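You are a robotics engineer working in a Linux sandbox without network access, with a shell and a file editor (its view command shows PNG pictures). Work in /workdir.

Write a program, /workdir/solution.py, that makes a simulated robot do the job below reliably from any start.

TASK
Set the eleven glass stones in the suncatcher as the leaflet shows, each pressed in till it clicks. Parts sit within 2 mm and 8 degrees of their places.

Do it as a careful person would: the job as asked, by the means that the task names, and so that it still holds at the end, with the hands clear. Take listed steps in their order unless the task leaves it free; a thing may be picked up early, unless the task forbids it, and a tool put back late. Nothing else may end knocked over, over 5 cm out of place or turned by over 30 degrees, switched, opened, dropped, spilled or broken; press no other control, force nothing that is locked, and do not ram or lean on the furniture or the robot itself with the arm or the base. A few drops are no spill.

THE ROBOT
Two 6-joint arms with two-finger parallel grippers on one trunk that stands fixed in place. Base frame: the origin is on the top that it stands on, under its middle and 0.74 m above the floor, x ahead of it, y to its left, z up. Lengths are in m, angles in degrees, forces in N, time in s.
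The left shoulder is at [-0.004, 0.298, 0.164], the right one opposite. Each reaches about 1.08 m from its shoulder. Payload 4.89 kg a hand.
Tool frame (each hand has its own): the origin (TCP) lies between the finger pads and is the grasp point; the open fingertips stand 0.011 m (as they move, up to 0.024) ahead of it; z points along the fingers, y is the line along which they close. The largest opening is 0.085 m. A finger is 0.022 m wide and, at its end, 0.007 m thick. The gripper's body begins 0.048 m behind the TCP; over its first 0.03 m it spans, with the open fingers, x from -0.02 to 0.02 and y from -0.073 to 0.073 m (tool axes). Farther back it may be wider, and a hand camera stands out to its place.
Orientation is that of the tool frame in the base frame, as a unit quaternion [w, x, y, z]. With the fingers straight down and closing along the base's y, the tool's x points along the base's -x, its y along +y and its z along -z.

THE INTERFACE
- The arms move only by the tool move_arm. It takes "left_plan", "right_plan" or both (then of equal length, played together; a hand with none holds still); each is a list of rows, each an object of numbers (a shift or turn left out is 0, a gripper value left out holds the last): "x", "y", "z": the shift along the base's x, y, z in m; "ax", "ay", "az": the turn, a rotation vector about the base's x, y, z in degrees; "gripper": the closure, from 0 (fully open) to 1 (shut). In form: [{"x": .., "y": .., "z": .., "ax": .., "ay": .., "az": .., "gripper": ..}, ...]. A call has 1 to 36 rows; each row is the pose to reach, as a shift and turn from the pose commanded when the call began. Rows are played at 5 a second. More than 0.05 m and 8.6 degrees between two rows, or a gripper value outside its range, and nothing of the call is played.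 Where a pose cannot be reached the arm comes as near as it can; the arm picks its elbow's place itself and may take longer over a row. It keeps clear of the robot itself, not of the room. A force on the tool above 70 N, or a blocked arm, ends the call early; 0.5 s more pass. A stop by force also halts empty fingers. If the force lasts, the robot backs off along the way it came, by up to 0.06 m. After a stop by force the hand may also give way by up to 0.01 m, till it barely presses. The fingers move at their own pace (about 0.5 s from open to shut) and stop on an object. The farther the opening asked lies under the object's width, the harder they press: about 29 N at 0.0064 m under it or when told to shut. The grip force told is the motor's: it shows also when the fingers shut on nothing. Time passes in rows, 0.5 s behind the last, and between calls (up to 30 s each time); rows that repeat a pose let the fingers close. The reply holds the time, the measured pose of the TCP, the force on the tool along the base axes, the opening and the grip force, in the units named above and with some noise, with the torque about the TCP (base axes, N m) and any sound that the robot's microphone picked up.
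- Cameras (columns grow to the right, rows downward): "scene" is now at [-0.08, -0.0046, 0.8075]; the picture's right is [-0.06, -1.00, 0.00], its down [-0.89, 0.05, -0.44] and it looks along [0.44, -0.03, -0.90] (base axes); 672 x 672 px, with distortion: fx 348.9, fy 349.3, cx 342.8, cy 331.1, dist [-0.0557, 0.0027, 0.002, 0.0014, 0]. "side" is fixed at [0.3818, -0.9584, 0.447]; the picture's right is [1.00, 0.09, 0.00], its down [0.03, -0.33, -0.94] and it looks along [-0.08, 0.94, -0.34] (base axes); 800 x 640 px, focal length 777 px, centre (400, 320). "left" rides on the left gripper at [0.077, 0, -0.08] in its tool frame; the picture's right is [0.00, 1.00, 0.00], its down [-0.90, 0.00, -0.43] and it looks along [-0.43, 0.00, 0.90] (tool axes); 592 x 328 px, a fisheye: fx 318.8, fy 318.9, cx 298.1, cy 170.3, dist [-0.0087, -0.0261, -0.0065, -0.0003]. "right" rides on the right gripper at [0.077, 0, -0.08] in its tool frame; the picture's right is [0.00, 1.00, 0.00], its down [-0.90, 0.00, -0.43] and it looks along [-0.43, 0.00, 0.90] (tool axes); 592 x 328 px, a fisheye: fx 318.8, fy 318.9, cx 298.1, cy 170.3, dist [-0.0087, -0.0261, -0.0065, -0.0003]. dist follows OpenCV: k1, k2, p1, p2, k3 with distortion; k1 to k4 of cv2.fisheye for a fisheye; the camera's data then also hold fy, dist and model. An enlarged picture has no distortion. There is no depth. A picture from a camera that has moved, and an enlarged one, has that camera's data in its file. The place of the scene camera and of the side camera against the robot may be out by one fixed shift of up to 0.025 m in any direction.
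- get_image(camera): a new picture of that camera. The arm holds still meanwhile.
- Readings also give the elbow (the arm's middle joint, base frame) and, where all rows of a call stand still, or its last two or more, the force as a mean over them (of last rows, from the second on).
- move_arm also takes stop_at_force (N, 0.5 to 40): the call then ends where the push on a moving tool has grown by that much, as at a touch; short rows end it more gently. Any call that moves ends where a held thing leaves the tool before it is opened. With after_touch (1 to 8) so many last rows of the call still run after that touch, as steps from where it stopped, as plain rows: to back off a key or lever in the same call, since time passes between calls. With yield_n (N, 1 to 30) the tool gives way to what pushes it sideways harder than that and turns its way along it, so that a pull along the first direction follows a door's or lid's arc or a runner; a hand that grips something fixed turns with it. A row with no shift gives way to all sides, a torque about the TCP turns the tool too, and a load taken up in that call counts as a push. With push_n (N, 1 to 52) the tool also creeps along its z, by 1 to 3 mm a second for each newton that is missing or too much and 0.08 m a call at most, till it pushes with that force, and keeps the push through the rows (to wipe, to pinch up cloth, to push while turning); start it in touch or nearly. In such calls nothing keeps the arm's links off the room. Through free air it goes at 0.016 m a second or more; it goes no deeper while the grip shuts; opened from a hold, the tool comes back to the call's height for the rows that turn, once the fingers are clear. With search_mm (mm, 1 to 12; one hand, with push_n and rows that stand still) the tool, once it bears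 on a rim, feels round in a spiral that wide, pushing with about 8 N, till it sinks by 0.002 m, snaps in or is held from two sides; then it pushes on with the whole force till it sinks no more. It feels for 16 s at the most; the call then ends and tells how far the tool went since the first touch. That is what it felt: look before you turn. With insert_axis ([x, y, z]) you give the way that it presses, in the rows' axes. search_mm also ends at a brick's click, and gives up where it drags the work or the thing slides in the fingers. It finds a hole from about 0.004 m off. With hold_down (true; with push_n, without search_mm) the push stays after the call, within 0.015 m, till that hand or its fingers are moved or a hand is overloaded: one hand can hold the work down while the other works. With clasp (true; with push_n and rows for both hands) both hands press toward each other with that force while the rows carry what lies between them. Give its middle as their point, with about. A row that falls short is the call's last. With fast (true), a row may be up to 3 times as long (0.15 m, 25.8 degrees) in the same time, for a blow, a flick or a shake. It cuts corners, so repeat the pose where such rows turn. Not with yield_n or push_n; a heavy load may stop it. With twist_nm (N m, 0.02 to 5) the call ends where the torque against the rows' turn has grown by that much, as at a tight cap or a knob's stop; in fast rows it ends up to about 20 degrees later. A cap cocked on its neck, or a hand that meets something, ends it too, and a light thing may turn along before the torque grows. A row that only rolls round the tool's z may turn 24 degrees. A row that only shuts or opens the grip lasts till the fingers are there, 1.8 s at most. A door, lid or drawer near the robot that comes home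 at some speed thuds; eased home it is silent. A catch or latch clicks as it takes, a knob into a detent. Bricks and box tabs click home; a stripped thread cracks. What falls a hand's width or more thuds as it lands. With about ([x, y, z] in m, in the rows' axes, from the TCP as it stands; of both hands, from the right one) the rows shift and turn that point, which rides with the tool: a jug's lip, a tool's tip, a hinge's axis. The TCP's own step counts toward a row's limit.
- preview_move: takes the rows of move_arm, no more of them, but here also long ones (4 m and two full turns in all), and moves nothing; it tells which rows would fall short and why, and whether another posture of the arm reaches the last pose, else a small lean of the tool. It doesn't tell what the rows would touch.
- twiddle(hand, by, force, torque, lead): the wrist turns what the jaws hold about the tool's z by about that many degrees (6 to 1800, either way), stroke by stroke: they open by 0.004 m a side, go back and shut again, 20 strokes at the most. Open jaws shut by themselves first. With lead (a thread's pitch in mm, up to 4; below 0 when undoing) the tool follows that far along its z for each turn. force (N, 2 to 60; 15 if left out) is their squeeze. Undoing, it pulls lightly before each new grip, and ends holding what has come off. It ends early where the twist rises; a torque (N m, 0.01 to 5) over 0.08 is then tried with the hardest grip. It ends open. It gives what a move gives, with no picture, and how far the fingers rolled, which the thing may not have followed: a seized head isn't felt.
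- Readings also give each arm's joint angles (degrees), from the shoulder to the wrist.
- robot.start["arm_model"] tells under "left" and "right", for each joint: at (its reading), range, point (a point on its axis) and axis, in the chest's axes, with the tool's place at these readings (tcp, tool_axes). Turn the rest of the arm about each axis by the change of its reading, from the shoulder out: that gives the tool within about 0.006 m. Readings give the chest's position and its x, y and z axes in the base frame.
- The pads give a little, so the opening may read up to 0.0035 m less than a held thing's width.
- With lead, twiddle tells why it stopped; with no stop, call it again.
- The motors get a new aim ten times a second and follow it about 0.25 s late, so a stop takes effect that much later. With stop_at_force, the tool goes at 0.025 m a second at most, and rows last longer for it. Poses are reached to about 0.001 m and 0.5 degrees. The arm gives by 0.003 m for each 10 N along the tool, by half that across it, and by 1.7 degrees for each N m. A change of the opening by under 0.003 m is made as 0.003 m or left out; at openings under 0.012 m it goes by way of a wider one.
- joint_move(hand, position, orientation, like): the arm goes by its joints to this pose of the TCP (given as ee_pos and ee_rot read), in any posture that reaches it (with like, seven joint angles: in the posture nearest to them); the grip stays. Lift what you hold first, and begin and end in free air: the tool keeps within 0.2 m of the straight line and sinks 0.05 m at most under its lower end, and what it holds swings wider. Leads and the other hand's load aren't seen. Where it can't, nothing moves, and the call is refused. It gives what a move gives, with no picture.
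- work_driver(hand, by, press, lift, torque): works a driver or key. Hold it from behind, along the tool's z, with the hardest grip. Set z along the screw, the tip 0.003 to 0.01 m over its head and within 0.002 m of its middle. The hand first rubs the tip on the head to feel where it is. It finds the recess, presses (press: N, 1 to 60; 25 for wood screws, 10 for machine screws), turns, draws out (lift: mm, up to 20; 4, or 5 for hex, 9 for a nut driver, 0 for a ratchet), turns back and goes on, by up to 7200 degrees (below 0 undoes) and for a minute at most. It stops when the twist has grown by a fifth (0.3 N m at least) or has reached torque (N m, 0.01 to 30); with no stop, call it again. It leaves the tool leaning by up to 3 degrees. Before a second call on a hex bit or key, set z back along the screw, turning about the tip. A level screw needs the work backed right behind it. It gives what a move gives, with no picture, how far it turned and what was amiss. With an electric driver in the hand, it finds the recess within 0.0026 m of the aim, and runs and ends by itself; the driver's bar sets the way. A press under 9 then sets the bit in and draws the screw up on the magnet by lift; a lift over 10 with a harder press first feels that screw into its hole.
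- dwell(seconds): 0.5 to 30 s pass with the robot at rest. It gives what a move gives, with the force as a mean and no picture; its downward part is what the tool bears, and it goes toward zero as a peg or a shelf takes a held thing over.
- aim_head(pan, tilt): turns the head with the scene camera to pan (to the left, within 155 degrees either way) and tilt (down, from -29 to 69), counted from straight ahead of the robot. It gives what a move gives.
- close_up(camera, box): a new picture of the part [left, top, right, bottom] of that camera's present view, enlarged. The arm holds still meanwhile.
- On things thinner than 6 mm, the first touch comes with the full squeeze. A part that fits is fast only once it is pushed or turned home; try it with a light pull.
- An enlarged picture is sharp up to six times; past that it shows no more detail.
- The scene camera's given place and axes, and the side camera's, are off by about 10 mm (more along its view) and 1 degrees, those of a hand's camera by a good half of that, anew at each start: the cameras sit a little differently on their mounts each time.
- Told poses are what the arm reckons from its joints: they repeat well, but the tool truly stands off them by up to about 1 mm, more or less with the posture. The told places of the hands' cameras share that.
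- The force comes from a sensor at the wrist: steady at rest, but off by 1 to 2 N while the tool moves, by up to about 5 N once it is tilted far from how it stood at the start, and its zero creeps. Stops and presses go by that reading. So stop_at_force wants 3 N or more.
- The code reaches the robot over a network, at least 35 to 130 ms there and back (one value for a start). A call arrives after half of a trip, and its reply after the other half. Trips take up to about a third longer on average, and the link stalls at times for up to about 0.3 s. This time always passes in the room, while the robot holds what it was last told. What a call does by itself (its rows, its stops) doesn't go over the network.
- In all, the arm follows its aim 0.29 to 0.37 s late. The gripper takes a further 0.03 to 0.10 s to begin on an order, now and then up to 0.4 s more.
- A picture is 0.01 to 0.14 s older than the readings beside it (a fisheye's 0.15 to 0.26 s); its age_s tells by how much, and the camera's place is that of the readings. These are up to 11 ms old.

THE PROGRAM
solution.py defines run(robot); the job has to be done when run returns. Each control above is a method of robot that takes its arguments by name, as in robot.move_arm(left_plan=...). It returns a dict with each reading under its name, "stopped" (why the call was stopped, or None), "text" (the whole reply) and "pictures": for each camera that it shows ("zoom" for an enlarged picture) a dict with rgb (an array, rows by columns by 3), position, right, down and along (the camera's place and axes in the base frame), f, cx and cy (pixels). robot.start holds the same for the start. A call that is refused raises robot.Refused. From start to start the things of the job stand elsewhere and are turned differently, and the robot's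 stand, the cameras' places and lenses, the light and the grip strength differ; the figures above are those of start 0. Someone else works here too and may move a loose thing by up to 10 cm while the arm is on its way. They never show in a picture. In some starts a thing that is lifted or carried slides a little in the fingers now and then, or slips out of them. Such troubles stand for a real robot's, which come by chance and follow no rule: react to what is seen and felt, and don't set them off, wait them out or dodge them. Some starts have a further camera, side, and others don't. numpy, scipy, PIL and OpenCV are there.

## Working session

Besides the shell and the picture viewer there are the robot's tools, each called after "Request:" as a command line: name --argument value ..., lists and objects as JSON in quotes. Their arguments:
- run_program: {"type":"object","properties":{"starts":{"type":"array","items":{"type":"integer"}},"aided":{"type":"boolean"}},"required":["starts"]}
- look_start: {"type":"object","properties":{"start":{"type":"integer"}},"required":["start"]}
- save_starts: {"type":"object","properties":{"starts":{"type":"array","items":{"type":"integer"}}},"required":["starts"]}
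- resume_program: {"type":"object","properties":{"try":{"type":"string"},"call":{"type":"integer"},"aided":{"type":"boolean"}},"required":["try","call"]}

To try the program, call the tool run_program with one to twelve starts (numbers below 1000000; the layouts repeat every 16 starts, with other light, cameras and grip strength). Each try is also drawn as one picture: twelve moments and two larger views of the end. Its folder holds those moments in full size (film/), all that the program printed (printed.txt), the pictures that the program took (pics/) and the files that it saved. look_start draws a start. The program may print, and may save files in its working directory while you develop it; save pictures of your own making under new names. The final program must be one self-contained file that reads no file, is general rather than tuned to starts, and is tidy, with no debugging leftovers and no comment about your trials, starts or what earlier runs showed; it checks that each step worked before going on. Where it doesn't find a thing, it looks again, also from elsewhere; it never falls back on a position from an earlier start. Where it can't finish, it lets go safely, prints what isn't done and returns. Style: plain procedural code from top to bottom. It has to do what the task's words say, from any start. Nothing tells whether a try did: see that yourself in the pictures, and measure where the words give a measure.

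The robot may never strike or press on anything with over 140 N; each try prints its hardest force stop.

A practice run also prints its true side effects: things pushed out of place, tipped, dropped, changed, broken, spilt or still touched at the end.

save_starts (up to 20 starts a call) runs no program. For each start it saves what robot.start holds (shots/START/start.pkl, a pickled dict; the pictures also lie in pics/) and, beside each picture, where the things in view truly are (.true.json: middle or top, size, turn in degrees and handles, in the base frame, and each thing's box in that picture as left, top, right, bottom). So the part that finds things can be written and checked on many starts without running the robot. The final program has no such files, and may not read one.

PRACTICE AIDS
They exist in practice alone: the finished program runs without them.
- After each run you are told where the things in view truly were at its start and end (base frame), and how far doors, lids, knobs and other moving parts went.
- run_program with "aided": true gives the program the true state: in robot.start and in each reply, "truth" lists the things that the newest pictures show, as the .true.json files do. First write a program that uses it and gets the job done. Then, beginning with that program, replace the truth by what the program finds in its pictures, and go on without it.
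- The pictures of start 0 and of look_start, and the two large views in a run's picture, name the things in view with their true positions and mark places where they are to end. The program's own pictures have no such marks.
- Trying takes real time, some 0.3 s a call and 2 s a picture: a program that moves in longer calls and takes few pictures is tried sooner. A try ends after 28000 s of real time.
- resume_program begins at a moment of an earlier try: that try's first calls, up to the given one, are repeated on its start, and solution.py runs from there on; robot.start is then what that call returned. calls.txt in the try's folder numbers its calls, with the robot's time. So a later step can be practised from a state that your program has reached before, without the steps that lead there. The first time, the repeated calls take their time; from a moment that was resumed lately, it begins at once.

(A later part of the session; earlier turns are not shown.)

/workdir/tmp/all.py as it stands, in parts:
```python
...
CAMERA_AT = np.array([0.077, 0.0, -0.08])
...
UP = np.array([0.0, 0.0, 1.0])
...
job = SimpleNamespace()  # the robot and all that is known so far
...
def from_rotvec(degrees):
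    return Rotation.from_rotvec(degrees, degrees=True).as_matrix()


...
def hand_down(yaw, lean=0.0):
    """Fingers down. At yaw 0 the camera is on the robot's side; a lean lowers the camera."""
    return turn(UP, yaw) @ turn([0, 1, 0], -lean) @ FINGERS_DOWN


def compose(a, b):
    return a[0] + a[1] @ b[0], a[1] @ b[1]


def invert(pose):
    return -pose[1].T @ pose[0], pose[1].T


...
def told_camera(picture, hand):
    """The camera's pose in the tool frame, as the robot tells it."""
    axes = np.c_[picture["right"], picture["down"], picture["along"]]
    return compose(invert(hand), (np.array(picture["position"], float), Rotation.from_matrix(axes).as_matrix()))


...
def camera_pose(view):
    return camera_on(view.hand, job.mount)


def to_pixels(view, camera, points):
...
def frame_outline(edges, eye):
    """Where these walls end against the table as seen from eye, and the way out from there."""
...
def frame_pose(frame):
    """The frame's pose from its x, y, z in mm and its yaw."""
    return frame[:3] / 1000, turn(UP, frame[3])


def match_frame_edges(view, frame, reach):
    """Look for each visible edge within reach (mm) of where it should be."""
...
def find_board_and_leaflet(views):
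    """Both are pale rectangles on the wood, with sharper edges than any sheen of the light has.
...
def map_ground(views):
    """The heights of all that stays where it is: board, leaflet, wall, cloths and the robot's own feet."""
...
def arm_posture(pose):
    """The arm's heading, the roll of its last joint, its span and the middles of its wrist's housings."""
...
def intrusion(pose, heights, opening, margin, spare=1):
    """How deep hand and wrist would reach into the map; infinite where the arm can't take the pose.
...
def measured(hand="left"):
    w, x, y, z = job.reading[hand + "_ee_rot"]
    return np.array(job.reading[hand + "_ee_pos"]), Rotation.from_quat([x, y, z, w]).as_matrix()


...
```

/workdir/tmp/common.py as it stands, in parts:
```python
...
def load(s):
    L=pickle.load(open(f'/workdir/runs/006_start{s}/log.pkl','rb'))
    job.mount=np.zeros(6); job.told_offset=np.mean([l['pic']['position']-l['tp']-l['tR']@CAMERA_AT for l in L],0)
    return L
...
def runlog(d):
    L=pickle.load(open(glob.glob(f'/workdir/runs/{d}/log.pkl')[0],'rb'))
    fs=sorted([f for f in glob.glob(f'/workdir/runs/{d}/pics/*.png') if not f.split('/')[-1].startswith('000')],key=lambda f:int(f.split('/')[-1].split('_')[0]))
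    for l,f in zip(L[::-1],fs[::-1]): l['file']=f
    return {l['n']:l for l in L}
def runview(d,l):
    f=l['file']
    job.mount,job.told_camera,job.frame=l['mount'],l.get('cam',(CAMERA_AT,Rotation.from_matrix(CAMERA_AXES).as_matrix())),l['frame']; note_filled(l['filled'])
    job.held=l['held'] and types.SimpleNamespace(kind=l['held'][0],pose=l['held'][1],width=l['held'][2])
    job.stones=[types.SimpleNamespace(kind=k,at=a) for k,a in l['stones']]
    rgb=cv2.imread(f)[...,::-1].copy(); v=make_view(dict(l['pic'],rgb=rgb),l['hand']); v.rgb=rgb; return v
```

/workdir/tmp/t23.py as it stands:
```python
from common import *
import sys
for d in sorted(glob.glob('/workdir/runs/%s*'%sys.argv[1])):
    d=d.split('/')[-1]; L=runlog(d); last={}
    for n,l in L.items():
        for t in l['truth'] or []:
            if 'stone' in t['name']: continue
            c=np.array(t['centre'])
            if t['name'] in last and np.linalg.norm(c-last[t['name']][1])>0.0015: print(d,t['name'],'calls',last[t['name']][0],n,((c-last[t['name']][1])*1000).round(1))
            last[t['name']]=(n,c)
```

```bash
cd /workdir/tmp && cat > t36.py <<'E'
from common import *
rows=[];ims={}
for s in range(300,400):
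    st=pickle.load(open(f'/workdir/shots/{s}/start.pkl','rb')); p=st['pictures']['left']; job.reading=st
    cam=told_camera(p,measured()); d=(cam[0]-CAMERA_AT)*1000
    sc=st['pictures']['scene']['rgb'].astype(float)
    rgb=p['rgb'].astype(np.float32); g=rgb.mean(2)
    lg=np.log(cv2.GaussianBlur(rgb,(0,0),1.5)+6)
    noise=np.median(np.abs(cv2.Laplacian(g,-1)))/np.median(g)
    sharp=np.percentile(np.abs(cv2.Laplacian(cv2.GaussianBlur(g,(0,0),0.6),-1)),99.5)/np.percentile(g,90)
    w=(lg[...,0]-lg[...,2]); 
    rows.append([s,np.linalg.norm(d),np.percentile(g,90),np.percentile(w,25),np.median(lg[...,1]-(lg[...,0]+lg[...,2])/2),noise,sharp,p['f'],sc[250:450,200:500].mean()]); ims[s]=p['rgb']
R=np.array(rows); names='start d bright warmth green noise sharp f scene'.split()
for k in range(1,9):
    o=np.argsort(R[:,k]); print(names[k],'median %.3f'%np.median(R[:,k]),'low',[(int(R[i,0]),round(R[i,k],3)) for i in o[:3]],'high',[(int(R[i,0]),round(R[i,k],3)) for i in o[-3:]])
E
python3 t36.py | sed 's/np.float64//g'
```

```text
d median 1.298 low [(358, (0.728)), (395, (0.754)), (312, (0.787))] high [(318, (2.022)), (336, (3.86)), (350, (11.095))]
bright median 204.167 low [(319, (116.0)), (335, (129.0)), (316, (133.667))] high [(395, (251.667)), (302, (254.667)), (337, (255.0))]
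warmth median -0.001 low [(366, (-0.199)), (393, (-0.166)), (358, (-0.154))] high [(308, (0.123)), (379, (0.137)), (356, (0.149))]
green median 0.004 low [(334, (-0.031)), (347, (-0.023)), (307, (-0.022))] high [(361, (0.036)), (321, (0.036)), (319, (0.037))]
noise median 0.027 low [(307, (0.009)), (397, (0.01)), (390, (0.011))] high [(328, (0.054)), (353, (0.06)), (319, (0.081))]
sharp median 0.296 low [(308, (0.076)), (307, (0.101)), (397, (0.124))] high [(321, (0.434)), (385, (0.479)), (316, (0.498))]
f median 318.800 low [(300, (318.8)), (301, (318.8)), (302, (318.8))] high [(397, (318.8)), (398, (318.8)), (399, (318.8))]
scene median 134.717 low [(339, (97.647)), (381, (98.444)), (397, (104.73))] high [(314, (172.958)), (394, (175.395)), (344, (191.265))]
```

Request:
run_program --starts '[350,336,319,335,337,302,366,356,308,307,344,339]' --aided true

```text
start 350: the program ran to its end; ended at 578 s after 402 calls; force stops 0; side effects: none; picture: runs/026_start350/film.png
truly, at the start (base frame, m): suncatcher frame middle [0.191, 0.129, 0.003], turned -158.0 degrees; large round stone middle [0.154, -0.268, 0.016], turned -54.0 degrees; oval stone middle [0.139, -0.197, 0.016], turned 12.0 degrees; oval stone middle [0.185, -0.104, 0.016], turned 68.0 degrees; oval stone middle [0.245, -0.297, 0.016], turned 82.0 degrees; oval stone middle [0.114, -0.113, 0.012], turned -53.0 degrees; oval stone middle [0.272, -0.192, 0.016], turned 59.0 degrees; small round stone middle [0.35, -0.188, 0.008], turned -53.0 degrees; small round stone middle [0.353, -0.144, 0.008], turned 18.0 degrees; small round stone middle [0.349, -0.304, 0.008], turned 6.0 degrees; small round stone middle [0.282, -0.139, 0.016], turned 59.0 degrees; small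 round stone middle [0.284, -0.276, 0.016], turned -100.0 degrees; leaflet middle [0.473, 0.118, 0.133], turned -91.0 degrees; teal t-shirt middle [0.28, -0.437, 0.032], its own corners (two of the hem, then the upper outer ends) [[0.285, -0.516, 0.001], [0.276, -0.444, 0.001], [0.378, -0.387, 0.001], [0.203, -0.492, 0.001]], the middle of its top edge [0.302, -0.353, 0.005], 20% lying open; window handle middle [0.629, -0.243, 0.587], turned to 0.0 degrees (shut 0.0, open 90.0)
truly, at the end (base frame, m): suncatcher frame middle [0.206, 0.046, 0.003], turned -160.0 degrees; large round stone middle [0.203, 0.053, 0.011], turned -59.0 degrees; oval stone middle [0.214, 0.095, 0.011], turned -107.0 degrees; oval stone middle [0.246, 0.055, 0.011], turned -178.0 degrees; oval stone middle [0.218, 0.013, 0.011], turned 109.0 degrees; oval stone middle [0.167, 0.077, 0.011], turned 145.0 degrees; oval stone middle [0.169, 0.027, 0.011], turned 38.0 degrees; small round stone middle [0.258, 0.017, 0.011], turned 47.0 degrees; small round stone middle [0.185, -0.01, 0.011], turned -83.0 degrees; small round stone middle [0.137, 0.051, 0.011], turned -117.0 degrees; small round stone middle [0.18, 0.115, 0.011], turned -155.0 degrees; small round stone middle [0.255, 0.095, 0.011], turned 61.0 degrees; leaflet middle [0.473, 0.118, 0.133], turned -91.0 degrees; white bead board middle [0.219, -0.19, 0.004], turned -90.0 degrees
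truly, parts that move: window handle turns from 0 (shut) to 90 (open) degrees: 0 at the start, 0 to 0 on the way, 0 at the end
Setback: the frame could not be slid.
Setback: the stone slipped out of the fingers.
All eleven stones are set.

start 336: the program ran to its end; ended at 525 s after 369 calls; force stops 0; side effects: none; picture: runs/026_start336/film.png
truly, at the start (base frame, m): suncatcher frame middle [0.311, 0.131, 0.003], turned 33.0 degrees; large round stone middle [0.42, -0.109, 0.014], turned -78.0 degrees; oval stone middle [0.453, -0.303, 0.008], turned -64.0 degrees; oval stone middle [0.263, -0.313, 0.016], turned -162.0 degrees; oval stone middle [0.311, -0.144, 0.016], turned 54.0 degrees; oval stone middle [0.226, -0.086, 0.016], turned -154.0 degrees; oval stone middle [0.353, -0.28, 0.016], turned -140.0 degrees; small round stone middle [0.339, -0.206, 0.016], turned -32.0 degrees; small round stone middle [0.459, -0.209, 0.008], turned 89.0 degrees; small round stone middle [0.365, -0.141, 0.016], turned -168.0 degrees; small round stone middle [0.255, -0.255, 0.016], turned -99.0 degrees; small round stone middle [0.438, -0.177, 0.008], turned 82.0 degrees; leaflet middle [0.578, 0.035, 0.133], turned -92.0 degrees; teal t-shirt middle [0.38, -0.437, 0.032], its own corners (two of the hem, then the upper outer ends) [[0.385, -0.516, 0.001], [0.376, -0.444, 0.001], [0.478, -0.387, 0.001], [0.303, -0.492, 0.001]], the middle of its top edge [0.402, -0.353, 0.005], 20% lying open; window handle middle [0.729, -0.243, 0.587], turned to 0.0 degrees (shut 0.0, open 90.0)
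truly, at the end (base frame, m): suncatcher frame middle [0.31, 0.131, 0.003], turned 33.0 degrees; large round stone middle [0.315, 0.124, 0.011], turned -71.0 degrees; oval stone middle [0.312, 0.081, 0.011], turned -93.0 degrees; oval stone middle [0.273, 0.113, 0.011], turned 15.0 degrees; oval stone middle [0.355, 0.108, 0.011], turned -21.0 degrees; oval stone middle [0.342, 0.157, 0.011], turned 52.0 degrees; oval stone middle [0.292, 0.16, 0.011], turned -58.0 degrees; small round stone middle [0.319, 0.19, 0.011], turned 131.0 degrees; small round stone middle [0.379, 0.141, 0.011], turned 49.0 degrees; small round stone middle [0.273, 0.073, 0.011], turned 171.0 degrees; small round stone middle [0.253, 0.148, 0.011], turned 129.0 degrees; small round stone middle [0.35, 0.068, 0.011], turned 62.0 degrees; leaflet middle [0.578, 0.035, 0.133], turned -92.0 degrees; white bead board middle [0.319, -0.19, 0.004], turned -90.0 degrees
truly, parts that move: window handle turns from 0 (shut) to 90 (open) degrees: 0 at the start, 0 to 0 on the way, 0 at the end
All eleven stones are set.

start 319: the program ran to its end; ended at 486 s after 346 calls; force stops 0; side effects: none; picture: runs/026_start319/film.png
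truly, at the start (base frame, m): suncatcher frame middle [0.376, 0.164, 0.003], turned -154.0 degrees; large round stone middle [0.357, -0.099, 0.016], turned -173.0 degrees; oval stone middle [0.256, -0.14, 0.008], turned -169.0 degrees; oval stone middle [0.256, -0.059, 0.008], turned -106.0 degrees; oval stone middle [0.342, -0.169, 0.016], turned -24.0 degrees; oval stone middle [0.432, -0.1, 0.016], turned -107.0 degrees; oval stone middle [0.285, -0.236, 0.016], turned 70.0 degrees; small round stone middle [0.477, -0.156, 0.008], turned -77.0 degrees; small round stone middle [0.414, -0.16, 0.016], turned -84.0 degrees; small round stone middle [0.38, -0.248, 0.016], turned 34.0 degrees; small round stone middle [0.478, -0.256, 0.008], turned 55.0 degrees; small round stone middle [0.325, -0.057, 0.016], turned 55.0 degrees; leaflet middle [0.626, 0.127, 0.133], turned -89.0 degrees; teal t-shirt middle [0.43, -0.387, 0.032], its own corners (two of the hem, then the upper outer ends) [[0.434, -0.466, 0.001], [0.426, -0.394, 0.001], [0.528, -0.338, 0.001], [0.353, -0.442, 0.001]], the middle of its top edge [0.452, -0.303, 0.005], 20% lying open; white bead board middle [0.369, -0.14, 0.004], turned -90.0 degrees; window handle middle [0.779, -0.194, 0.587], turned to 0.0 degrees (shut 0.0, open 90.0)
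truly, at the end (base frame, m): suncatcher frame middle [0.377, 0.163, 0.003], turned -155.0 degrees; large round stone middle [0.373, 0.17, 0.011], turned -172.0 degrees; oval stone middle [0.381, 0.213, 0.011], turned -101.0 degrees; oval stone middle [0.342, 0.141, 0.011], turned -136.0 degrees; oval stone middle [0.336, 0.191, 0.011], turned -29.0 degrees; oval stone middle [0.392, 0.131, 0.011], turned -64.0 degrees; oval stone middle [0.416, 0.176, 0.011], turned 8.0 degrees; small round stone middle [0.431, 0.139, 0.011], turned 47.0 degrees; small round stone middle [0.308, 0.162, 0.011], turned 126.0 degrees; small round stone middle [0.421, 0.216, 0.011], turned -161.0 degrees; small round stone middle [0.361, 0.105, 0.011], turned -10.0 degrees; small round stone middle [0.345, 0.23, 0.011], turned 54.0 degrees; leaflet middle [0.626, 0.127, 0.133], turned -89.0 degrees; white bead board middle [0.369, -0.14, 0.004], turned -90.0 degrees
truly, parts that move: window handle turns from 0 (shut) to 90 (open) degrees: 0 at the start, 0 to 0 on the way, 0 at the end
All eleven stones are set.

start 335: the program ran to its end; ended at 251 s after 171 calls; force stops 0; side effects: none; picture: runs/026_start335/film.png
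truly, at the start (base frame, m): suncatcher frame middle [0.376, 0.164, 0.003], turned -154.0 degrees; large round stone middle [0.357, -0.099, 0.016], turned -173.0 degrees; oval stone middle [0.256, -0.14, 0.008], turned -169.0 degrees; oval stone middle [0.256, -0.059, 0.008], turned -106.0 degrees; oval stone middle [0.342, -0.169, 0.016], turned -24.0 degrees; oval stone middle [0.432, -0.1, 0.016], turned -107.0 degrees; oval stone middle [0.285, -0.236, 0.016], turned 70.0 degrees; small round stone middle [0.477, -0.156, 0.008], turned -77.0 degrees; small round stone middle [0.414, -0.16, 0.016], turned -84.0 degrees; small round stone middle [0.38, -0.248, 0.016], turned 34.0 degrees; small round stone middle [0.478, -0.256, 0.008], turned 55.0 degrees; small round stone middle [0.325, -0.057, 0.016], turned 55.0 degrees; leaflet middle [0.626, 0.128, 0.133], turned -89.0 degrees; teal t-shirt middle [0.43, -0.387, 0.032], its own corners (two of the hem, then the upper outer ends) [[0.435, -0.466, 0.001], [0.426, -0.394, 0.001], [0.528, -0.337, 0.001], [0.353, -0.442, 0.001]], the middle of its top edge [0.452, -0.303, 0.005], 20% lying open; window handle middle [0.779, -0.193, 0.587], turned to 0.0 degrees (shut 0.0, open 90.0)
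truly, at the end (base frame, m): suncatcher frame middle [0.377, 0.164, 0.003], turned -154.0 degrees; large round stone middle [0.373, 0.171, 0.011], turned -179.0 degrees; oval stone middle [0.381, 0.214, 0.011], turned 80.0 degrees; oval stone middle [0.203, -0.144, 0.008], turned -119.0 degrees; oval stone middle [0.335, 0.191, 0.011], turned -29.0 degrees; oval stone middle [0.432, -0.1, 0.016], turned -107.0 degrees; oval stone middle [0.416, 0.177, 0.011], turned -172.0 degrees; small round stone middle [0.477, -0.156, 0.008], turned -77.0 degrees; small round stone middle [0.414, -0.16, 0.016], turned -84.0 degrees; small round stone middle [0.38, -0.248, 0.016], turned 34.0 degrees; small round stone middle [0.478, -0.256, 0.008], turned 55.0 degrees; small round stone middle [0.325, -0.057, 0.016], turned 55.0 degrees; white bead board middle [0.369, -0.14, 0.004], turned -90.0 degrees; teal t-shirt middle [0.43, -0.387, 0.032], its own corners (two of the hem, then the upper outer ends) [[0.435, -0.466, 0.001], [0.426, -0.394, 0.001], [0.528, -0.337, 0.001], [0.353, -0.442, 0.001]], the middle of its top edge [0.452, -0.303, 0.005], 20% lying open
truly, parts that move: window handle turns from 0 (shut) to 90 (open) degrees: 0 at the start, 0 to 0 on the way, 0 at the end
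Setback: no room to look at the oval stone.
Setback: no free way for the hand.
Setback: no free way for the hand.
Setback: no free way for the hand.
Setback: no free way for the hand.
Setback: no free way for the hand.
Setback: no free way for the hand.
Setback: no free way for the hand.
Setback: no free way for the hand.
Setback: no free way for the hand.
Not done: still to set: oval, oval, small, small, small, small, small.

start 337: the program ran to its end; ended at 526 s after 370 calls; force stops 0; side effects: none; picture: runs/026_start337/film.png
truly, at the start (base frame, m): suncatcher frame middle [0.21, 0.13, 0.003], turned 63.0 degrees; large round stone middle [0.325, -0.177, 0.012], turned -99.0 degrees; oval stone middle [0.235, -0.088, 0.016], turned -85.0 degrees; oval stone middle [0.348, -0.27, 0.008], turned -76.0 degrees; oval stone middle [0.327, -0.11, 0.008], turned 88.0 degrees; oval stone middle [0.157, -0.138, 0.016], turned -118.0 degrees; oval stone middle [0.273, -0.204, 0.016], turned 128.0 degrees; small round stone middle [0.14, -0.229, 0.016], turned 161.0 degrees; small round stone middle [0.159, -0.305, 0.016], turned 35.0 degrees; small round stone middle [0.239, -0.267, 0.016], turned -13.0 degrees; small round stone middle [0.172, -0.088, 0.016], turned -128.0 degrees; small round stone middle [0.111, -0.126, 0.008], turned 119.0 degrees; leaflet middle [0.477, 0.07, 0.133], turned -90.0 degrees; teal t-shirt middle [0.28, -0.437, 0.032], its own corners (two of the hem, then the upper outer ends) [[0.285, -0.516, 0.001], [0.276, -0.444, 0.001], [0.378, -0.387, 0.001], [0.203, -0.492, 0.001]], the middle of its top edge [0.302, -0.353, 0.005], 20% lying open; window handle middle [0.629, -0.243, 0.587], turned to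 0.0 degrees (shut 0.0, open 90.0); white bead board middle [0.219, -0.19, 0.004], turned -90.0 degrees
truly, at the end (base frame, m): suncatcher frame middle [0.211, 0.13, 0.003], turned 62.0 degrees; large round stone middle [0.218, 0.126, 0.011], turned -89.0 degrees; oval stone middle [0.188, 0.096, 0.011], turned 44.0 degrees; oval stone middle [0.18, 0.146, 0.011], turned -28.0 degrees; oval stone middle [0.261, 0.133, 0.011], turned -171.0 degrees; oval stone middle [0.237, 0.088, 0.011], turned -66.0 degrees; oval stone middle [0.225, 0.169, 0.011], turned -99.0 degrees; small round stone middle [0.153, 0.117, 0.011], turned 64.0 degrees; small round stone middle [0.207, 0.061, 0.011], turned 34.0 degrees; small round stone middle [0.265, 0.173, 0.011], turned 143.0 degrees; small round stone middle [0.189, 0.186, 0.011], turned 24.0 degrees; small round stone middle [0.277, 0.096, 0.011], turned -126.0 degrees; leaflet middle [0.477, 0.07, 0.133], turned -90.0 degrees; white bead board middle [0.219, -0.19, 0.004], turned -90.0 degrees
truly, parts that move: window handle turns from 0 (shut) to 90 (open) degrees: 0 at the start, 0 to 0 on the way, 0 at the end
All eleven stones are set.

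start 302: the program ran to its end; ended at 503 s after 359 calls; force stops 0; side effects: none; picture: runs/026_start302/film.png
truly, at the start (base frame, m): suncatcher frame middle [0.191, 0.129, 0.003], turned -158.0 degrees; large round stone middle [0.154, -0.268, 0.016], turned -54.0 degrees; oval stone middle [0.139, -0.197, 0.016], turned 12.0 degrees; oval stone middle [0.185, -0.104, 0.016], turned 68.0 degrees; oval stone middle [0.245, -0.297, 0.016], turned 82.0 degrees; oval stone middle [0.114, -0.113, 0.012], turned -53.0 degrees; oval stone middle [0.272, -0.192, 0.016], turned 59.0 degrees; small round stone middle [0.35, -0.188, 0.008], turned -53.0 degrees; small round stone middle [0.353, -0.144, 0.008], turned 18.0 degrees; small round stone middle [0.349, -0.304, 0.008], turned 6.0 degrees; small round stone middle [0.282, -0.139, 0.016], turned 59.0 degrees; small round stone middle [0.284, -0.276, 0.016], turned -100.0 degrees; leaflet middle [0.473, 0.118, 0.133], turned -91.0 degrees; teal t-shirt middle [0.28, -0.437, 0.032], its own corners (two of the hem, then the upper outer ends) [[0.285, -0.516, 0.001], [0.276, -0.444, 0.001], [0.378, -0.387, 0.001], [0.203, -0.492, 0.001]], the middle of its top edge [0.302, -0.353, 0.005], 20% lying open; window handle middle [0.629, -0.243, 0.587], turned to 0.0 degrees (shut 0.0, open 90.0)
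truly, at the end (base frame, m): suncatcher frame middle [0.191, 0.1, 0.003], turned -159.0 degrees; large round stone middle [0.188, 0.108, 0.011], turned -57.0 degrees; oval stone middle [0.199, 0.149, 0.011], turned -105.0 degrees; oval stone middle [0.231, 0.11, 0.011], turned -176.0 degrees; oval stone middle [0.203, 0.068, 0.011], turned 111.0 degrees; oval stone middle [0.152, 0.131, 0.011], turned 147.0 degrees; oval stone middle [0.155, 0.081, 0.011], turned -142.0 degrees; small round stone middle [0.243, 0.072, 0.011], turned 56.0 degrees; small round stone middle [0.171, 0.044, 0.011], turned -96.0 degrees; small round stone middle [0.122, 0.104, 0.011], turned -38.0 degrees; small round stone middle [0.239, 0.149, 0.011], turned 60.0 degrees; small round stone middle [0.164, 0.169, 0.011], turned 148.0 degrees; leaflet middle [0.473, 0.118, 0.133], turned -91.0 degrees; white bead board middle [0.219, -0.19, 0.004], turned -90.0 degrees
truly, parts that move: window handle turns from 0 (shut) to 90 (open) degrees: 0 at the start, 0 to 0 on the way, 0 at the end
All eleven stones are set.

start 366: the program ran to its end; ended at 508 s after 358 calls; force stops 0; side effects: none; picture: runs/026_start366/film.png
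truly, at the start (base frame, m): suncatcher frame middle [0.191, 0.129, 0.003], turned -158.0 degrees; large round stone middle [0.154, -0.268, 0.016], turned -54.0 degrees; oval stone middle [0.139, -0.197, 0.016], turned 12.0 degrees; oval stone middle [0.185, -0.104, 0.016], turned 68.0 degrees; oval stone middle [0.245, -0.297, 0.016], turned 82.0 degrees; oval stone middle [0.114, -0.113, 0.012], turned -53.0 degrees; oval stone middle [0.272, -0.192, 0.016], turned 59.0 degrees; small round stone middle [0.35, -0.188, 0.008], turned -53.0 degrees; small round stone middle [0.353, -0.144, 0.008], turned 18.0 degrees; small round stone middle [0.349, -0.304, 0.008], turned 6.0 degrees; small round stone middle [0.282, -0.139, 0.016], turned 59.0 degrees; small round stone middle [0.284, -0.276, 0.016], turned -100.0 degrees; leaflet middle [0.473, 0.118, 0.133], turned -91.0 degrees; teal t-shirt middle [0.28, -0.437, 0.032], its own corners (two of the hem, then the upper outer ends) [[0.284, -0.516, 0.001], [0.276, -0.444, 0.001], [0.378, -0.388, 0.001], [0.203, -0.492, 0.001]], the middle of its top edge [0.302, -0.353, 0.005], 20% lying open
truly, at the end (base frame, m): suncatcher frame middle [0.192, 0.098, 0.003], turned -158.0 degrees; large round stone middle [0.188, 0.106, 0.011], turned -48.0 degrees; oval stone middle [0.199, 0.148, 0.011], turned -104.0 degrees; oval stone middle [0.231, 0.109, 0.011], turned -176.0 degrees; oval stone middle [0.204, 0.066, 0.011], turned 112.0 degrees; oval stone middle [0.152, 0.129, 0.011], turned -32.0 degrees; oval stone middle [0.155, 0.078, 0.011], turned -141.0 degrees; small round stone middle [0.244, 0.071, 0.011], turned 59.0 degrees; small round stone middle [0.172, 0.042, 0.011], turned -90.0 degrees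; small round stone middle [0.123, 0.101, 0.011], turned -50.0 degrees; small round stone middle [0.239, 0.148, 0.011], turned 60.0 degrees; small round stone middle [0.164, 0.167, 0.011], turned 147.0 degrees; leaflet middle [0.473, 0.118, 0.133], turned -91.0 degrees; white bead board middle [0.219, -0.19, 0.004], turned -90.0 degrees
All eleven stones are set.

start 356: the program ran to its end; ended at 511 s after 374 calls; force stops 0; side effects: none; picture: runs/026_start356/film.png
truly, at the start (base frame, m): suncatcher frame middle [0.181, 0.165, 0.003], turned 49.0 degrees; large round stone middle [0.088, -0.125, 0.008], turned -10.0 degrees; oval stone middle [0.328, -0.098, 0.012], turned -163.0 degrees; oval stone middle [0.221, -0.069, 0.016], turned 159.0 degrees; oval stone middle [0.173, -0.246, 0.016], turned -118.0 degrees; oval stone middle [0.219, -0.129, 0.016], turned 113.0 degrees; oval stone middle [0.199, -0.19, 0.016], turned 167.0 degrees; small round stone middle [0.223, -0.249, 0.016], turned 73.0 degrees; small round stone middle [0.351, -0.177, 0.008], turned 20.0 degrees; small round stone middle [0.284, -0.249, 0.016], turned -42.0 degrees; small round stone middle [0.345, -0.251, 0.008], turned 68.0 degrees; small round stone middle [0.174, -0.074, 0.016], turned 89.0 degrees; leaflet middle [0.479, 0.066, 0.133], turned -89.0 degrees; window handle middle [0.629, -0.193, 0.587], turned to 0.0 degrees (shut 0.0, open 90.0); teal t-shirt middle [0.28, -0.387, 0.032], its own corners (two of the hem, then the upper outer ends) [[0.285, -0.466, 0.001], [0.276, -0.394, 0.001], [0.378, -0.337, 0.001], [0.203, -0.442, 0.001]], the middle of its top edge [0.302, -0.303, 0.005], 20% lying open
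truly, at the end (base frame, m): suncatcher frame middle [0.181, 0.163, 0.003], turned 47.0 degrees; large round stone middle [0.187, 0.157, 0.011], turned -17.0 degrees; oval stone middle [0.149, 0.137, 0.011], turned 29.0 degrees; oval stone middle [0.229, 0.152, 0.011], turned -7.0 degrees; oval stone middle [0.195, 0.115, 0.011], turned -79.0 degrees; oval stone middle [0.205, 0.196, 0.011], turned -117.0 degrees; oval stone middle [0.155, 0.187, 0.011], turned 137.0 degrees; small round stone middle [0.175, 0.222, 0.011], turned -26.0 degrees; small round stone middle [0.235, 0.112, 0.011], turned 2.0 degrees; small round stone middle [0.158, 0.098, 0.011], turned -69.0 degrees; small round stone middle [0.245, 0.189, 0.011], turned 46.0 degrees; small round stone middle [0.121, 0.166, 0.011], turned 41.0 degrees; leaflet middle [0.479, 0.066, 0.133], turned -89.0 degrees; white bead board middle [0.219, -0.14, 0.004], turned -90.0 degrees
truly, parts that move: window handle turns from 0 (shut) to 90 (open) degrees: 0 at the start, 0 to 0 on the way, 0 at the end
Setback: the oval stone is not where it was seen.
All eleven stones are set.

start 308: the program ran to its end; ended at 484 s after 347 calls; force stops 0; side effects: none; picture: runs/026_start308/film.png
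truly, at the start (base frame, m): suncatcher frame middle [0.181, 0.165, 0.003], turned 49.0 degrees; large round stone middle [0.088, -0.125, 0.008], turned -10.0 degrees; oval stone middle [0.328, -0.098, 0.012], turned -163.0 degrees; oval stone middle [0.221, -0.069, 0.016], turned 159.0 degrees; oval stone middle [0.173, -0.246, 0.016], turned -118.0 degrees; oval stone middle [0.219, -0.129, 0.016], turned 113.0 degrees; oval stone middle [0.199, -0.19, 0.016], turned 167.0 degrees; small round stone middle [0.223, -0.249, 0.016], turned 73.0 degrees; small round stone middle [0.351, -0.177, 0.008], turned 20.0 degrees; small round stone middle [0.284, -0.249, 0.016], turned -42.0 degrees; small round stone middle [0.345, -0.251, 0.008], turned 68.0 degrees; small round stone middle [0.174, -0.074, 0.016], turned 89.0 degrees; leaflet middle [0.479, 0.066, 0.133], turned -89.0 degrees; window handle middle [0.629, -0.193, 0.587], turned to 0.0 degrees (shut 0.0, open 90.0); teal t-shirt middle [0.28, -0.387, 0.032], its own corners (two of the hem, then the upper outer ends) [[0.285, -0.466, 0.001], [0.276, -0.394, 0.001], [0.378, -0.337, 0.001], [0.203, -0.442, 0.001]], the middle of its top edge [0.302, -0.303, 0.005], 20% lying open
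truly, at the end (base frame, m): suncatcher frame middle [0.18, 0.164, 0.003], turned 51.0 degrees; large round stone middle [0.187, 0.159, 0.011], turned 8.0 degrees; oval stone middle [0.202, 0.199, 0.011], turned -111.0 degrees; oval stone middle [0.23, 0.156, 0.011], turned 177.0 degrees; oval stone middle [0.198, 0.117, 0.011], turned -76.0 degrees; oval stone middle [0.153, 0.186, 0.011], turned 141.0 degrees; oval stone middle [0.15, 0.135, 0.011], turned 33.0 degrees; small round stone middle [0.238, 0.117, 0.011], turned 58.0 degrees; small round stone middle [0.163, 0.097, 0.011], turned 8.0 degrees; small round stone middle [0.17, 0.223, 0.011], turned -31.0 degrees; small round stone middle [0.121, 0.163, 0.011], turned -82.0 degrees; small round stone middle [0.242, 0.194, 0.011], turned 167.0 degrees; leaflet middle [0.479, 0.066, 0.133], turned -89.0 degrees; white bead board middle [0.219, -0.14, 0.004], turned -90.0 degrees
truly, parts that move: window handle turns from 0 (shut) to 90 (open) degrees: 0 at the start, 0 to 0 on the way, 0 at the end
All eleven stones are set.

start 307: the program ran to its end; ended at 515 s after 347 calls; force stops 0; side effects: none; picture: runs/026_start307/film.png
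truly, at the start (base frame, m): suncatcher frame middle [0.182, 0.184, 0.003], turned 26.0 degrees; large round stone middle [0.271, -0.214, 0.016], turned -93.0 degrees; oval stone middle [0.203, -0.055, 0.016], turned -3.0 degrees; oval stone middle [0.212, -0.258, 0.016], turned -83.0 degrees; oval stone middle [0.139, -0.063, 0.016], turned -57.0 degrees; oval stone middle [0.15, -0.25, 0.016], turned -114.0 degrees; oval stone middle [0.172, -0.128, 0.016], turned 72.0 degrees; small round stone middle [0.262, -0.139, 0.016], turned 92.0 degrees; small round stone middle [0.352, -0.163, 0.008], turned -176.0 degrees; small round stone middle [0.351, -0.228, 0.008], turned 57.0 degrees; small round stone middle [0.329, -0.05, 0.008], turned 101.0 degrees; small round stone middle [0.223, -0.18, 0.016], turned -87.0 degrees; leaflet middle [0.468, 0.125, 0.133], turned -91.0 degrees; window handle middle [0.629, -0.194, 0.587], turned to 0.0 degrees (shut 0.0, open 90.0); teal t-shirt middle [0.28, -0.387, 0.032], its own corners (two of the hem, then the upper outer ends) [[0.284, -0.466, 0.001], [0.276, -0.394, 0.001], [0.378, -0.338, 0.001], [0.203, -0.442, 0.001]], the middle of its top edge [0.302, -0.303, 0.005], 20% lying open
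truly, at the end (base frame, m): suncatcher frame middle [0.18, 0.182, 0.003], turned 27.0 degrees; large round stone middle [0.184, 0.175, 0.011], turned -89.0 degrees; oval stone middle [0.141, 0.168, 0.011], turned -172.0 degrees; oval stone middle [0.214, 0.205, 0.011], turned 45.0 degrees; oval stone middle [0.222, 0.155, 0.011], turned -27.0 degrees; oval stone middle [0.177, 0.132, 0.011], turned -100.0 degrees; oval stone middle [0.164, 0.213, 0.011], turned -63.0 degrees; small round stone middle [0.213, 0.116, 0.011], turned 70.0 degrees; small round stone middle [0.125, 0.205, 0.011], turned -40.0 degrees; small round stone middle [0.195, 0.24, 0.011], turned 67.0 degrees; small round stone middle [0.137, 0.128, 0.011], turned 1.0 degrees; small round stone middle [0.249, 0.184, 0.011], turned 9.0 degrees; leaflet middle [0.468, 0.125, 0.133], turned -91.0 degrees; white bead board middle [0.219, -0.14, 0.004], turned -90.0 degrees
truly, parts that move: window handle turns from 0 (shut) to 90 (open) degrees: 0 at the start, 0 to 0 on the way, 0 at the end
All eleven stones are set.

start 344: the program ran to its end; ended at 468 s after 346 calls; force stops 0; side effects: none; picture: runs/026_start344/film.png
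truly, at the start (base frame, m): suncatcher frame middle [0.376, 0.082, 0.003], turned -64.0 degrees; large round stone middle [0.347, -0.156, 0.016], turned -111.0 degrees; oval stone middle [0.42, -0.104, 0.016], turned -60.0 degrees; oval stone middle [0.454, -0.221, 0.016], turned 78.0 degrees; oval stone middle [0.343, -0.245, 0.016], turned 8.0 degrees; oval stone middle [0.262, -0.204, 0.012], turned -13.0 degrees; oval stone middle [0.295, -0.148, 0.016], turned 65.0 degrees; small round stone middle [0.359, -0.098, 0.016], turned 60.0 degrees; small round stone middle [0.415, -0.205, 0.016], turned -104.0 degrees; small round stone middle [0.299, -0.289, 0.016], turned 14.0 degrees; small round stone middle [0.35, -0.205, 0.016], turned 83.0 degrees; small round stone middle [0.508, -0.285, 0.008], turned -87.0 degrees; leaflet middle [0.623, 0.039, 0.133], turned -90.0 degrees; teal t-shirt middle [0.43, -0.437, 0.032], its own corners (two of the hem, then the upper outer ends) [[0.434, -0.516, 0.001], [0.426, -0.444, 0.001], [0.528, -0.388, 0.001], [0.353, -0.492, 0.001]], the middle of its top edge [0.452, -0.353, 0.005], 20% lying open; window handle middle [0.779, -0.244, 0.587], turned to 0.0 degrees (shut 0.0, open 90.0); white bead board middle [0.369, -0.19, 0.004], turned -90.0 degrees
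truly, at the end (base frame, m): suncatcher frame middle [0.374, 0.08, 0.003], turned -63.0 degrees; large round stone middle [0.367, 0.076, 0.011], turned -116.0 degrees; oval stone middle [0.324, 0.083, 0.011], turned 170.0 degrees; oval stone middle [0.347, 0.038, 0.011], turned 62.0 degrees; oval stone middle [0.397, 0.046, 0.011], turned -46.0 degrees; oval stone middle [0.405, 0.095, 0.011], turned 26.0 degrees; oval stone middle [0.36, 0.119, 0.011], turned -81.0 degrees; small round stone middle [0.32, 0.123, 0.011], turned -165.0 degrees; small round stone middle [0.377, 0.011, 0.011], turned -104.0 degrees; small round stone middle [0.308, 0.046, 0.011], turned -107.0 degrees; small round stone middle [0.397, 0.135, 0.011], turned 86.0 degrees; small round stone middle [0.432, 0.065, 0.011], turned -109.0 degrees; leaflet middle [0.623, 0.039, 0.133], turned -90.0 degrees; white bead board middle [0.369, -0.19, 0.004], turned -90.0 degrees
truly, parts that move: window handle turns from 0 (shut) to 90 (open) degrees: 0 at the start, 0 to 0 on the way, 0 at the end
All eleven stones are set.

start 339: the program ran to its end; ended at 547 s after 371 calls; force stops 0; side effects: none; picture: runs/026_start339/film.png
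truly, at the start (base frame, m): suncatcher frame middle [0.181, 0.184, 0.003], turned 26.0 degrees; large round stone middle [0.271, -0.214, 0.016], turned -93.0 degrees; oval stone middle [0.203, -0.055, 0.016], turned -3.0 degrees; oval stone middle [0.212, -0.258, 0.016], turned -83.0 degrees; oval stone middle [0.139, -0.063, 0.016], turned -57.0 degrees; oval stone middle [0.15, -0.25, 0.016], turned -114.0 degrees; oval stone middle [0.172, -0.128, 0.016], turned 72.0 degrees; small round stone middle [0.262, -0.139, 0.016], turned 92.0 degrees; small round stone middle [0.352, -0.163, 0.008], turned -176.0 degrees; small round stone middle [0.351, -0.228, 0.008], turned 57.0 degrees; small round stone middle [0.329, -0.05, 0.008], turned 101.0 degrees; small round stone middle [0.223, -0.18, 0.016], turned -87.0 degrees; leaflet middle [0.468, 0.125, 0.133], turned -91.0 degrees; teal t-shirt middle [0.28, -0.387, 0.032], its own corners (two of the hem, then the upper outer ends) [[0.285, -0.466, 0.001], [0.276, -0.394, 0.001], [0.378, -0.337, 0.001], [0.203, -0.442, 0.001]], the middle of its top edge [0.302, -0.303, 0.005], 20% lying open; window handle middle [0.629, -0.193, 0.587], turned to 0.0 degrees (shut 0.0, open 90.0)
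truly, at the end (base frame, m): suncatcher frame middle [0.199, 0.135, 0.003], turned 26.0 degrees; large round stone middle [0.202, 0.128, 0.011], turned -92.0 degrees; oval stone middle [0.233, 0.157, 0.011], turned 44.0 degrees; oval stone middle [0.184, 0.166, 0.011], turned 116.0 degrees; oval stone middle [0.16, 0.122, 0.011], turned -172.0 degrees; oval stone middle [0.24, 0.107, 0.011], turned -29.0 degrees; oval stone middle [0.195, 0.085, 0.011], turned 80.0 degrees; small round stone middle [0.268, 0.137, 0.011], turned 83.0 degrees; small round stone middle [0.144, 0.159, 0.011], turned 41.0 degrees; small round stone middle [0.155, 0.082, 0.011], turned 29.0 degrees; small round stone middle [0.214, 0.193, 0.011], turned 142.0 degrees; small round stone middle [0.231, 0.068, 0.011], turned 28.0 degrees; leaflet middle [0.468, 0.125, 0.133], turned -91.0 degrees; white bead board middle [0.219, -0.14, 0.004], turned -90.0 degrees
truly, parts that move: window handle turns from 0 (shut) to 90 (open) degrees: 0 at the start, 0 to 0 on the way, 0 at the end
Setback: the frame could not be slid.
All eleven stones are set.
```

```bash
cd /workdir && grep -n -B14 -A3 -m2 "SETBACK" runs/026_start335/trace.txt | cut -c1-300; echo; head -12 runs/026_start339/trace.txt | cut -c1-330; echo;  head -12 runs/026_start350/trace.txt | cut -c1-330; python3 tmp/t23.py 026
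```

```text
41-[130]   frame moved [0.08 0.34 0.13 0.14] share 0.47
42-[130]   held  [ 0.69  0.12 21.4 ] pitch 0.0 rx -0.0 tips 5.4 w 22.1 True [(64, 0.2), (64, 0.19), (64, 0.19)] | true err [-0.19  0.59 -0.6 ] tilt 0 yaw -29.0 inhand [ 0.3 -0.3 20.8]
43-[133]   settle err [-0.89 -0.58 -0.05] [-0.33  0.08 -0.14]
44-[134]    stopped: stopped in row 12 (left hand): the force on the tool changed by as much as was asked; the commanded pose now l ['heard: snap'] F [0.3, -1.2, 0.6] w 0.0221 pos [336.1 191.4  31. ]
45-[134]   release at [335.52 191.75   9.6 ] tilt 0.2 yaw 151.9
46-[136] FILL 4 t 201.2
47-[143] LOOK oval [256.86 -58.7    7.42] tilt 0.0 yaw 73.5 ev 0.89 low -0.6 n 128 misfit 0.15 | true err [ 0.86  0.3  -0.58] tilt 0 yaw -106.0
48-[145]   plan [ 6.    0.   18.82] pitch -25.0 rx 0.0 tips 2.3 w 56.0 open 45 yaw,tilt [-17.  -7. -24.   0.]
49-[149]   settle err [-0.24  0.24  0.13] [-0.14  0.4  -0.12]
50-[151]   grasp [ 5.73  0.   18.51] pitch -25.0 rx 0.0 tips 1.9 w 36.0
51-[153]   held  [ 5.75  0.06 18.51] pitch -25.0 rx -0.0 tips 1.9 w 36.0 True [(59, 0.15), (59, 0.14), (59, 0.13)] | true err [ 0.79 -0.34 -0.12] tilt 0 yaw -106.0 inhand [ 6.5  0.2 18. ]
52-[156]    stopped: stopped in row 14 (left hand): the force on the tool changed by as much as was asked; the commanded pose now l [] F [1.4, -1.0, 0.6] w 0.036 pos [ 201.4 -142.7   27.2]
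53-[157]   release at [ 203.52 -143.9     8.48] tilt 0.3 yaw 60.2
54-[159]   put down [ 203.52 -143.9     8.  ] [-30. -12. -21.   0.]
55:[160] SETBACK no room to look at the oval stone [('next_step', 1472), ('fill', 1385), ('examine', 1055)]
56:[162] SETBACK no free way for the hand [('recover', 1496), ('survey', 1002), ('sweep', 956), ('travel', 902)]
57-[163] SETBACK no free way for the hand [('recover', 1496), ('survey', 1002), ('sweep', 956), ('travel', 902)]
58-[164] SETBACK no free way for the hand [('recover', 1496), ('survey', 1002), ('sweep', 956), ('travel', 902)]
59-[165] SETBACK no free way for the hand [('recover', 1496), ('survey', 1002), ('sweep', 956), ('travel', 902)]

[32] mount [-3.26 -4.13 -0.3  -0.17  0.11 -0.26] frame [185.07 176.32   0.02  44.  ] stones 11
[32] SLIDE [ 17.1  -46.98   0.  ]
[36]   settle err [ 0.34 -0.75  0.45] [-0.03 -0.11 -0.13]
[39]    stopped: stopped in row 9 (left hand): the force on the tool changed by as much as was asked; the commanded pose now li [] F [0.1, -0.4, 0.2] w 0.0281 pos [235.7 128.4  26.4]
[41] SETBACK the frame could not be slid [('next_step', 1471), ('bring_within_reach', 1461), ('slide_frame', 1438)]
[57]   frame moved [ 0.03 -0.79  0.23 -0.44] share 0.75
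[57]   frame moved [-0. -0.  0.  0.] share 0.75
[57]   check frame [194.03 151.21   0.23  43.56] []
[57] survey frame [194.03 151.21   0.23  43.56] stones [('s', [223, -180]), ('o', [203, -54]), ('l', [268, -215]), ('s', [329, -50]), ('o', [212, -257]), ('o', [139, -62]), ('s', [261, -137]), ('o', [172, -127]), ('s', [352, -163]), ('o', [150, -249]), ('s', [351, -227])]
[57] SLIDE [  8.55 -23.49   0.  ]
[61]   settle err [ 0.16 -0.13 -0.15] [ 0.02 -0.23  0.01]
[69]   frame moved [-0.3  -0.14 -0.06  0.33] share 0.75

[32] mount [ -2.63   0.82 -23.77   0.12  -0.04  -0.02] frame [187.17 136.4    0.03   3.73] stones 11
[32] SLIDE [ -0. -30.   0.]
[36]   settle err [-0.03  0.21  0.45] [ 0.14  0.08 -0.14]
[40] SETBACK the frame could not be slid [('next_step', 1471), ('bring_within_reach', 1461), ('slide_frame', 1438)]
[56]   frame moved [ 0.33 -0.62 -0.33 -0.69] share 0.77
[56]   frame moved [ 0. -0. -0.  0.] share 0.77
[56]   check frame [202.33  53.38  -0.33   3.04] []
[56] survey frame [202.33  53.38  -0.33   3.04] stones [('o', [270, -192]), ('s', [280, -139]), ('o', [183, -104]), ('o', [137, -197]), ('s', [348, -188]), ('s', [351, -144]), ('s', [282, -275]), ('o', [243, -297]), ('l', [152, -268]), ('o', [112, -113]), ('s', [347, -304])]
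[56] FILL 0 t 81.1
[63] LOOK large [ 153.78 -268.42   15.12] tilt 0.0 yaw -7.7 ev 0.73 low 7.1 n 128 misfit 0.24 | true err [-0.22 -0.42 -0.88] tilt 0 yaw -54.0
[65]   plan [ 0.   0.  20.5] pitch 0.0 rx 0.0 tips 5.0 w 50.0 open 39 yaw,tilt [-173.    0.   -0.    0.]
[69]   settle err [-0.29 -0.29  0.16] [-0.36  0.21  0.17]
026_start302 suncatcher frame calls 32 44 [  0. -29.   0.]
026_start307 suncatcher frame calls 32 44 [ 17. -47.   0.]
026_start307 suncatcher frame calls 324 342 [-17.  46.   0.]
026_start308 suncatcher frame calls 32 44 [  8. -48.   0.]
026_start308 suncatcher frame calls 324 342 [-9. 47.  0.]
026_start339 suncatcher frame calls 32 46 [  9. -25.   0.]
026_start339 suncatcher frame calls 57 69 [  9. -24.   0.]
026_start350 suncatcher frame calls 29 32 [ 12. -66.   0.]
026_start350 suncatcher frame calls 32 45 [  3. -17.   0.]
026_start356 suncatcher frame calls 32 44 [  8. -47.   0.]
026_start356 suncatcher frame calls 195 205 [ 1. -2.  0.]
026_start356 suncatcher frame calls 351 369 [-7. 46.  0.]
026_start366 suncatcher frame calls 32 44 [ -1. -30.   0.]
```

```bash
cd /workdir/tmp && sed -n 155,162p ../runs/026_start335/calls.txt; cat > t37.py <<'E'
from common import *
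d='026_start335'; L=runlog(d); ls=list(L.values())
vs=[runview(d,l) for l in ls[:5]]; runview(d,ls[-1])
print(find_board_and_leaflet(vs), job.leaflet, job.board); map_ground(vs)
job.stones=[]
tilt=from_rotvec([-12,-21,0])@hand_down(-30)
for back in (0,0.03,0.06):
  pose=np.array([0.2014,-0.1427,0.0279])-min(back,0.03)*tilt[:,2]+max(back-0.03,0)*UP,tilt
  h,r,s,hs=arm_posture(pose); print(h,r,s,hs.round(3).tolist(), intrusion(pose,job.ground,0.043,0.008,spare=0), intrusion(pose,job.ground,0.043,0.003))
E
python3 t37.py
cat > t38.py <<'E'
from common import *
for d in sorted(glob.glob('/workdir/runs/02[06]_*')):
    d=d.split('/')[-1]; L=runlog(d); ls=list(L.values())
    vs=[runview(d,l) for l in ls[5:11]]; runview(d,ls[11]); job.filled=set(); fr=job.frame
    out=[]
    for v in vs:
        m=match_frame_edges(v,fr,1); cam=compose(invert(frame_pose(fr)),camera_pose(v))
        e=((to_pixels(v,cam,frame_outline(m.edges,cam[0])[0])-m.pixels)*m.gauge).sum(1)
        out.append((np.abs(e)<0.35).sum()/max(m.expected,150))
    print(d,np.round(out,2))
E
python3 t38.py
```

```text
155 227.8 s move_arm
156 231.1 s move_arm
157 232.5 s move_arm
158 233.6 s move_arm
159 235.6 s move_arm
160 236.9 s move_arm
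161 239.8 s move_arm
162 240.9 s move_arm
0.8953341 [0.526 0.128 2.   ] [ 0.37 -0.14  0.  ]
-68.8145929787858 -36.266177275820866 0.4076636640261944 [[0.206, 0.043, 0.216], [0.081, -0.005, 0.216], [0.115, -0.094, 0.249]] 4.500846852014198e-05 -0.002012655045964394
-69.71978667413423 -37.15213819494013 0.404751569152815 [[0.198, 0.048, 0.243], [0.072, 0.001, 0.243], [0.105, -0.087, 0.276]] -0.02732143321470214 -0.029379096729186677
-69.71978667413423 -37.15213819494013 0.41169464014613194 [[0.198, 0.048, 0.273], [0.072, 0.001, 0.273], [0.105, -0.087, 0.306]] -0.057321433214702136 -0.059379096729186676
020_start109 [0.8  0.71 0.76 0.51 0.69 0.59]
020_start111 [0.67 0.66 0.66 0.63 0.55 0.52]
020_start112 [0.84 0.68 0.75 0.59 0.48 0.5 ]
020_start113 [0.79 0.72 0.79 0.55 0.82 0.02]
020_start114 [0.82 0.82 0.74 0.48 0.72 0.66]
020_start115 [0.8  0.68 0.67 0.42 0.62 0.65]
020_start116 [0.69 0.56 0.64 0.55 0.45 0.48]
020_start117 [0.8  0.76 0.79 0.62 0.73 0.6 ]
020_start118 [0.78 0.68 0.7  0.51 0.67 0.01]
020_start119 [0.76 0.69 0.8  0.62 0.82 0.69]
020_start120 [0.85 0.81 0.75 0.55 0.81 0.73]
020_start121 [0.82 0.66 0.76 0.54 0.77 0.71]
026_start302 [0.58 0.6  0.59 0.48 0.69 0.56]
026_start307 [0.75 0.68 0.61 0.55 0.64 0.53]
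026_start308 [0.71 0.67 0.71 0.61 0.57 0.56]
026_start319 [0.74 0.66 0.75 0.5  0.67 0.58]
026_start335 [0.61 0.56 0.6  0.49 0.61 0.44]
026_start336 [0.87 0.8  0.76 0.6  0.77 0.66]
026_start337 [0.72 0.68 0.69 0.28 0.74 0.68]
026_start339 [0.76 0.7  0.69 0.6  0.72 0.58]
026_start344 [0.65 0.52 0.59 0.55 0.4  0.37]
026_start350 [0.78 0.67 0.72 0.56 0.72 0.02]
026_start356 [0.65 0.56 0.62 0.57 0.46 0.44]
026_start366 [0.79 0.71 0.69 0.66 0.57 0.5 ]
```

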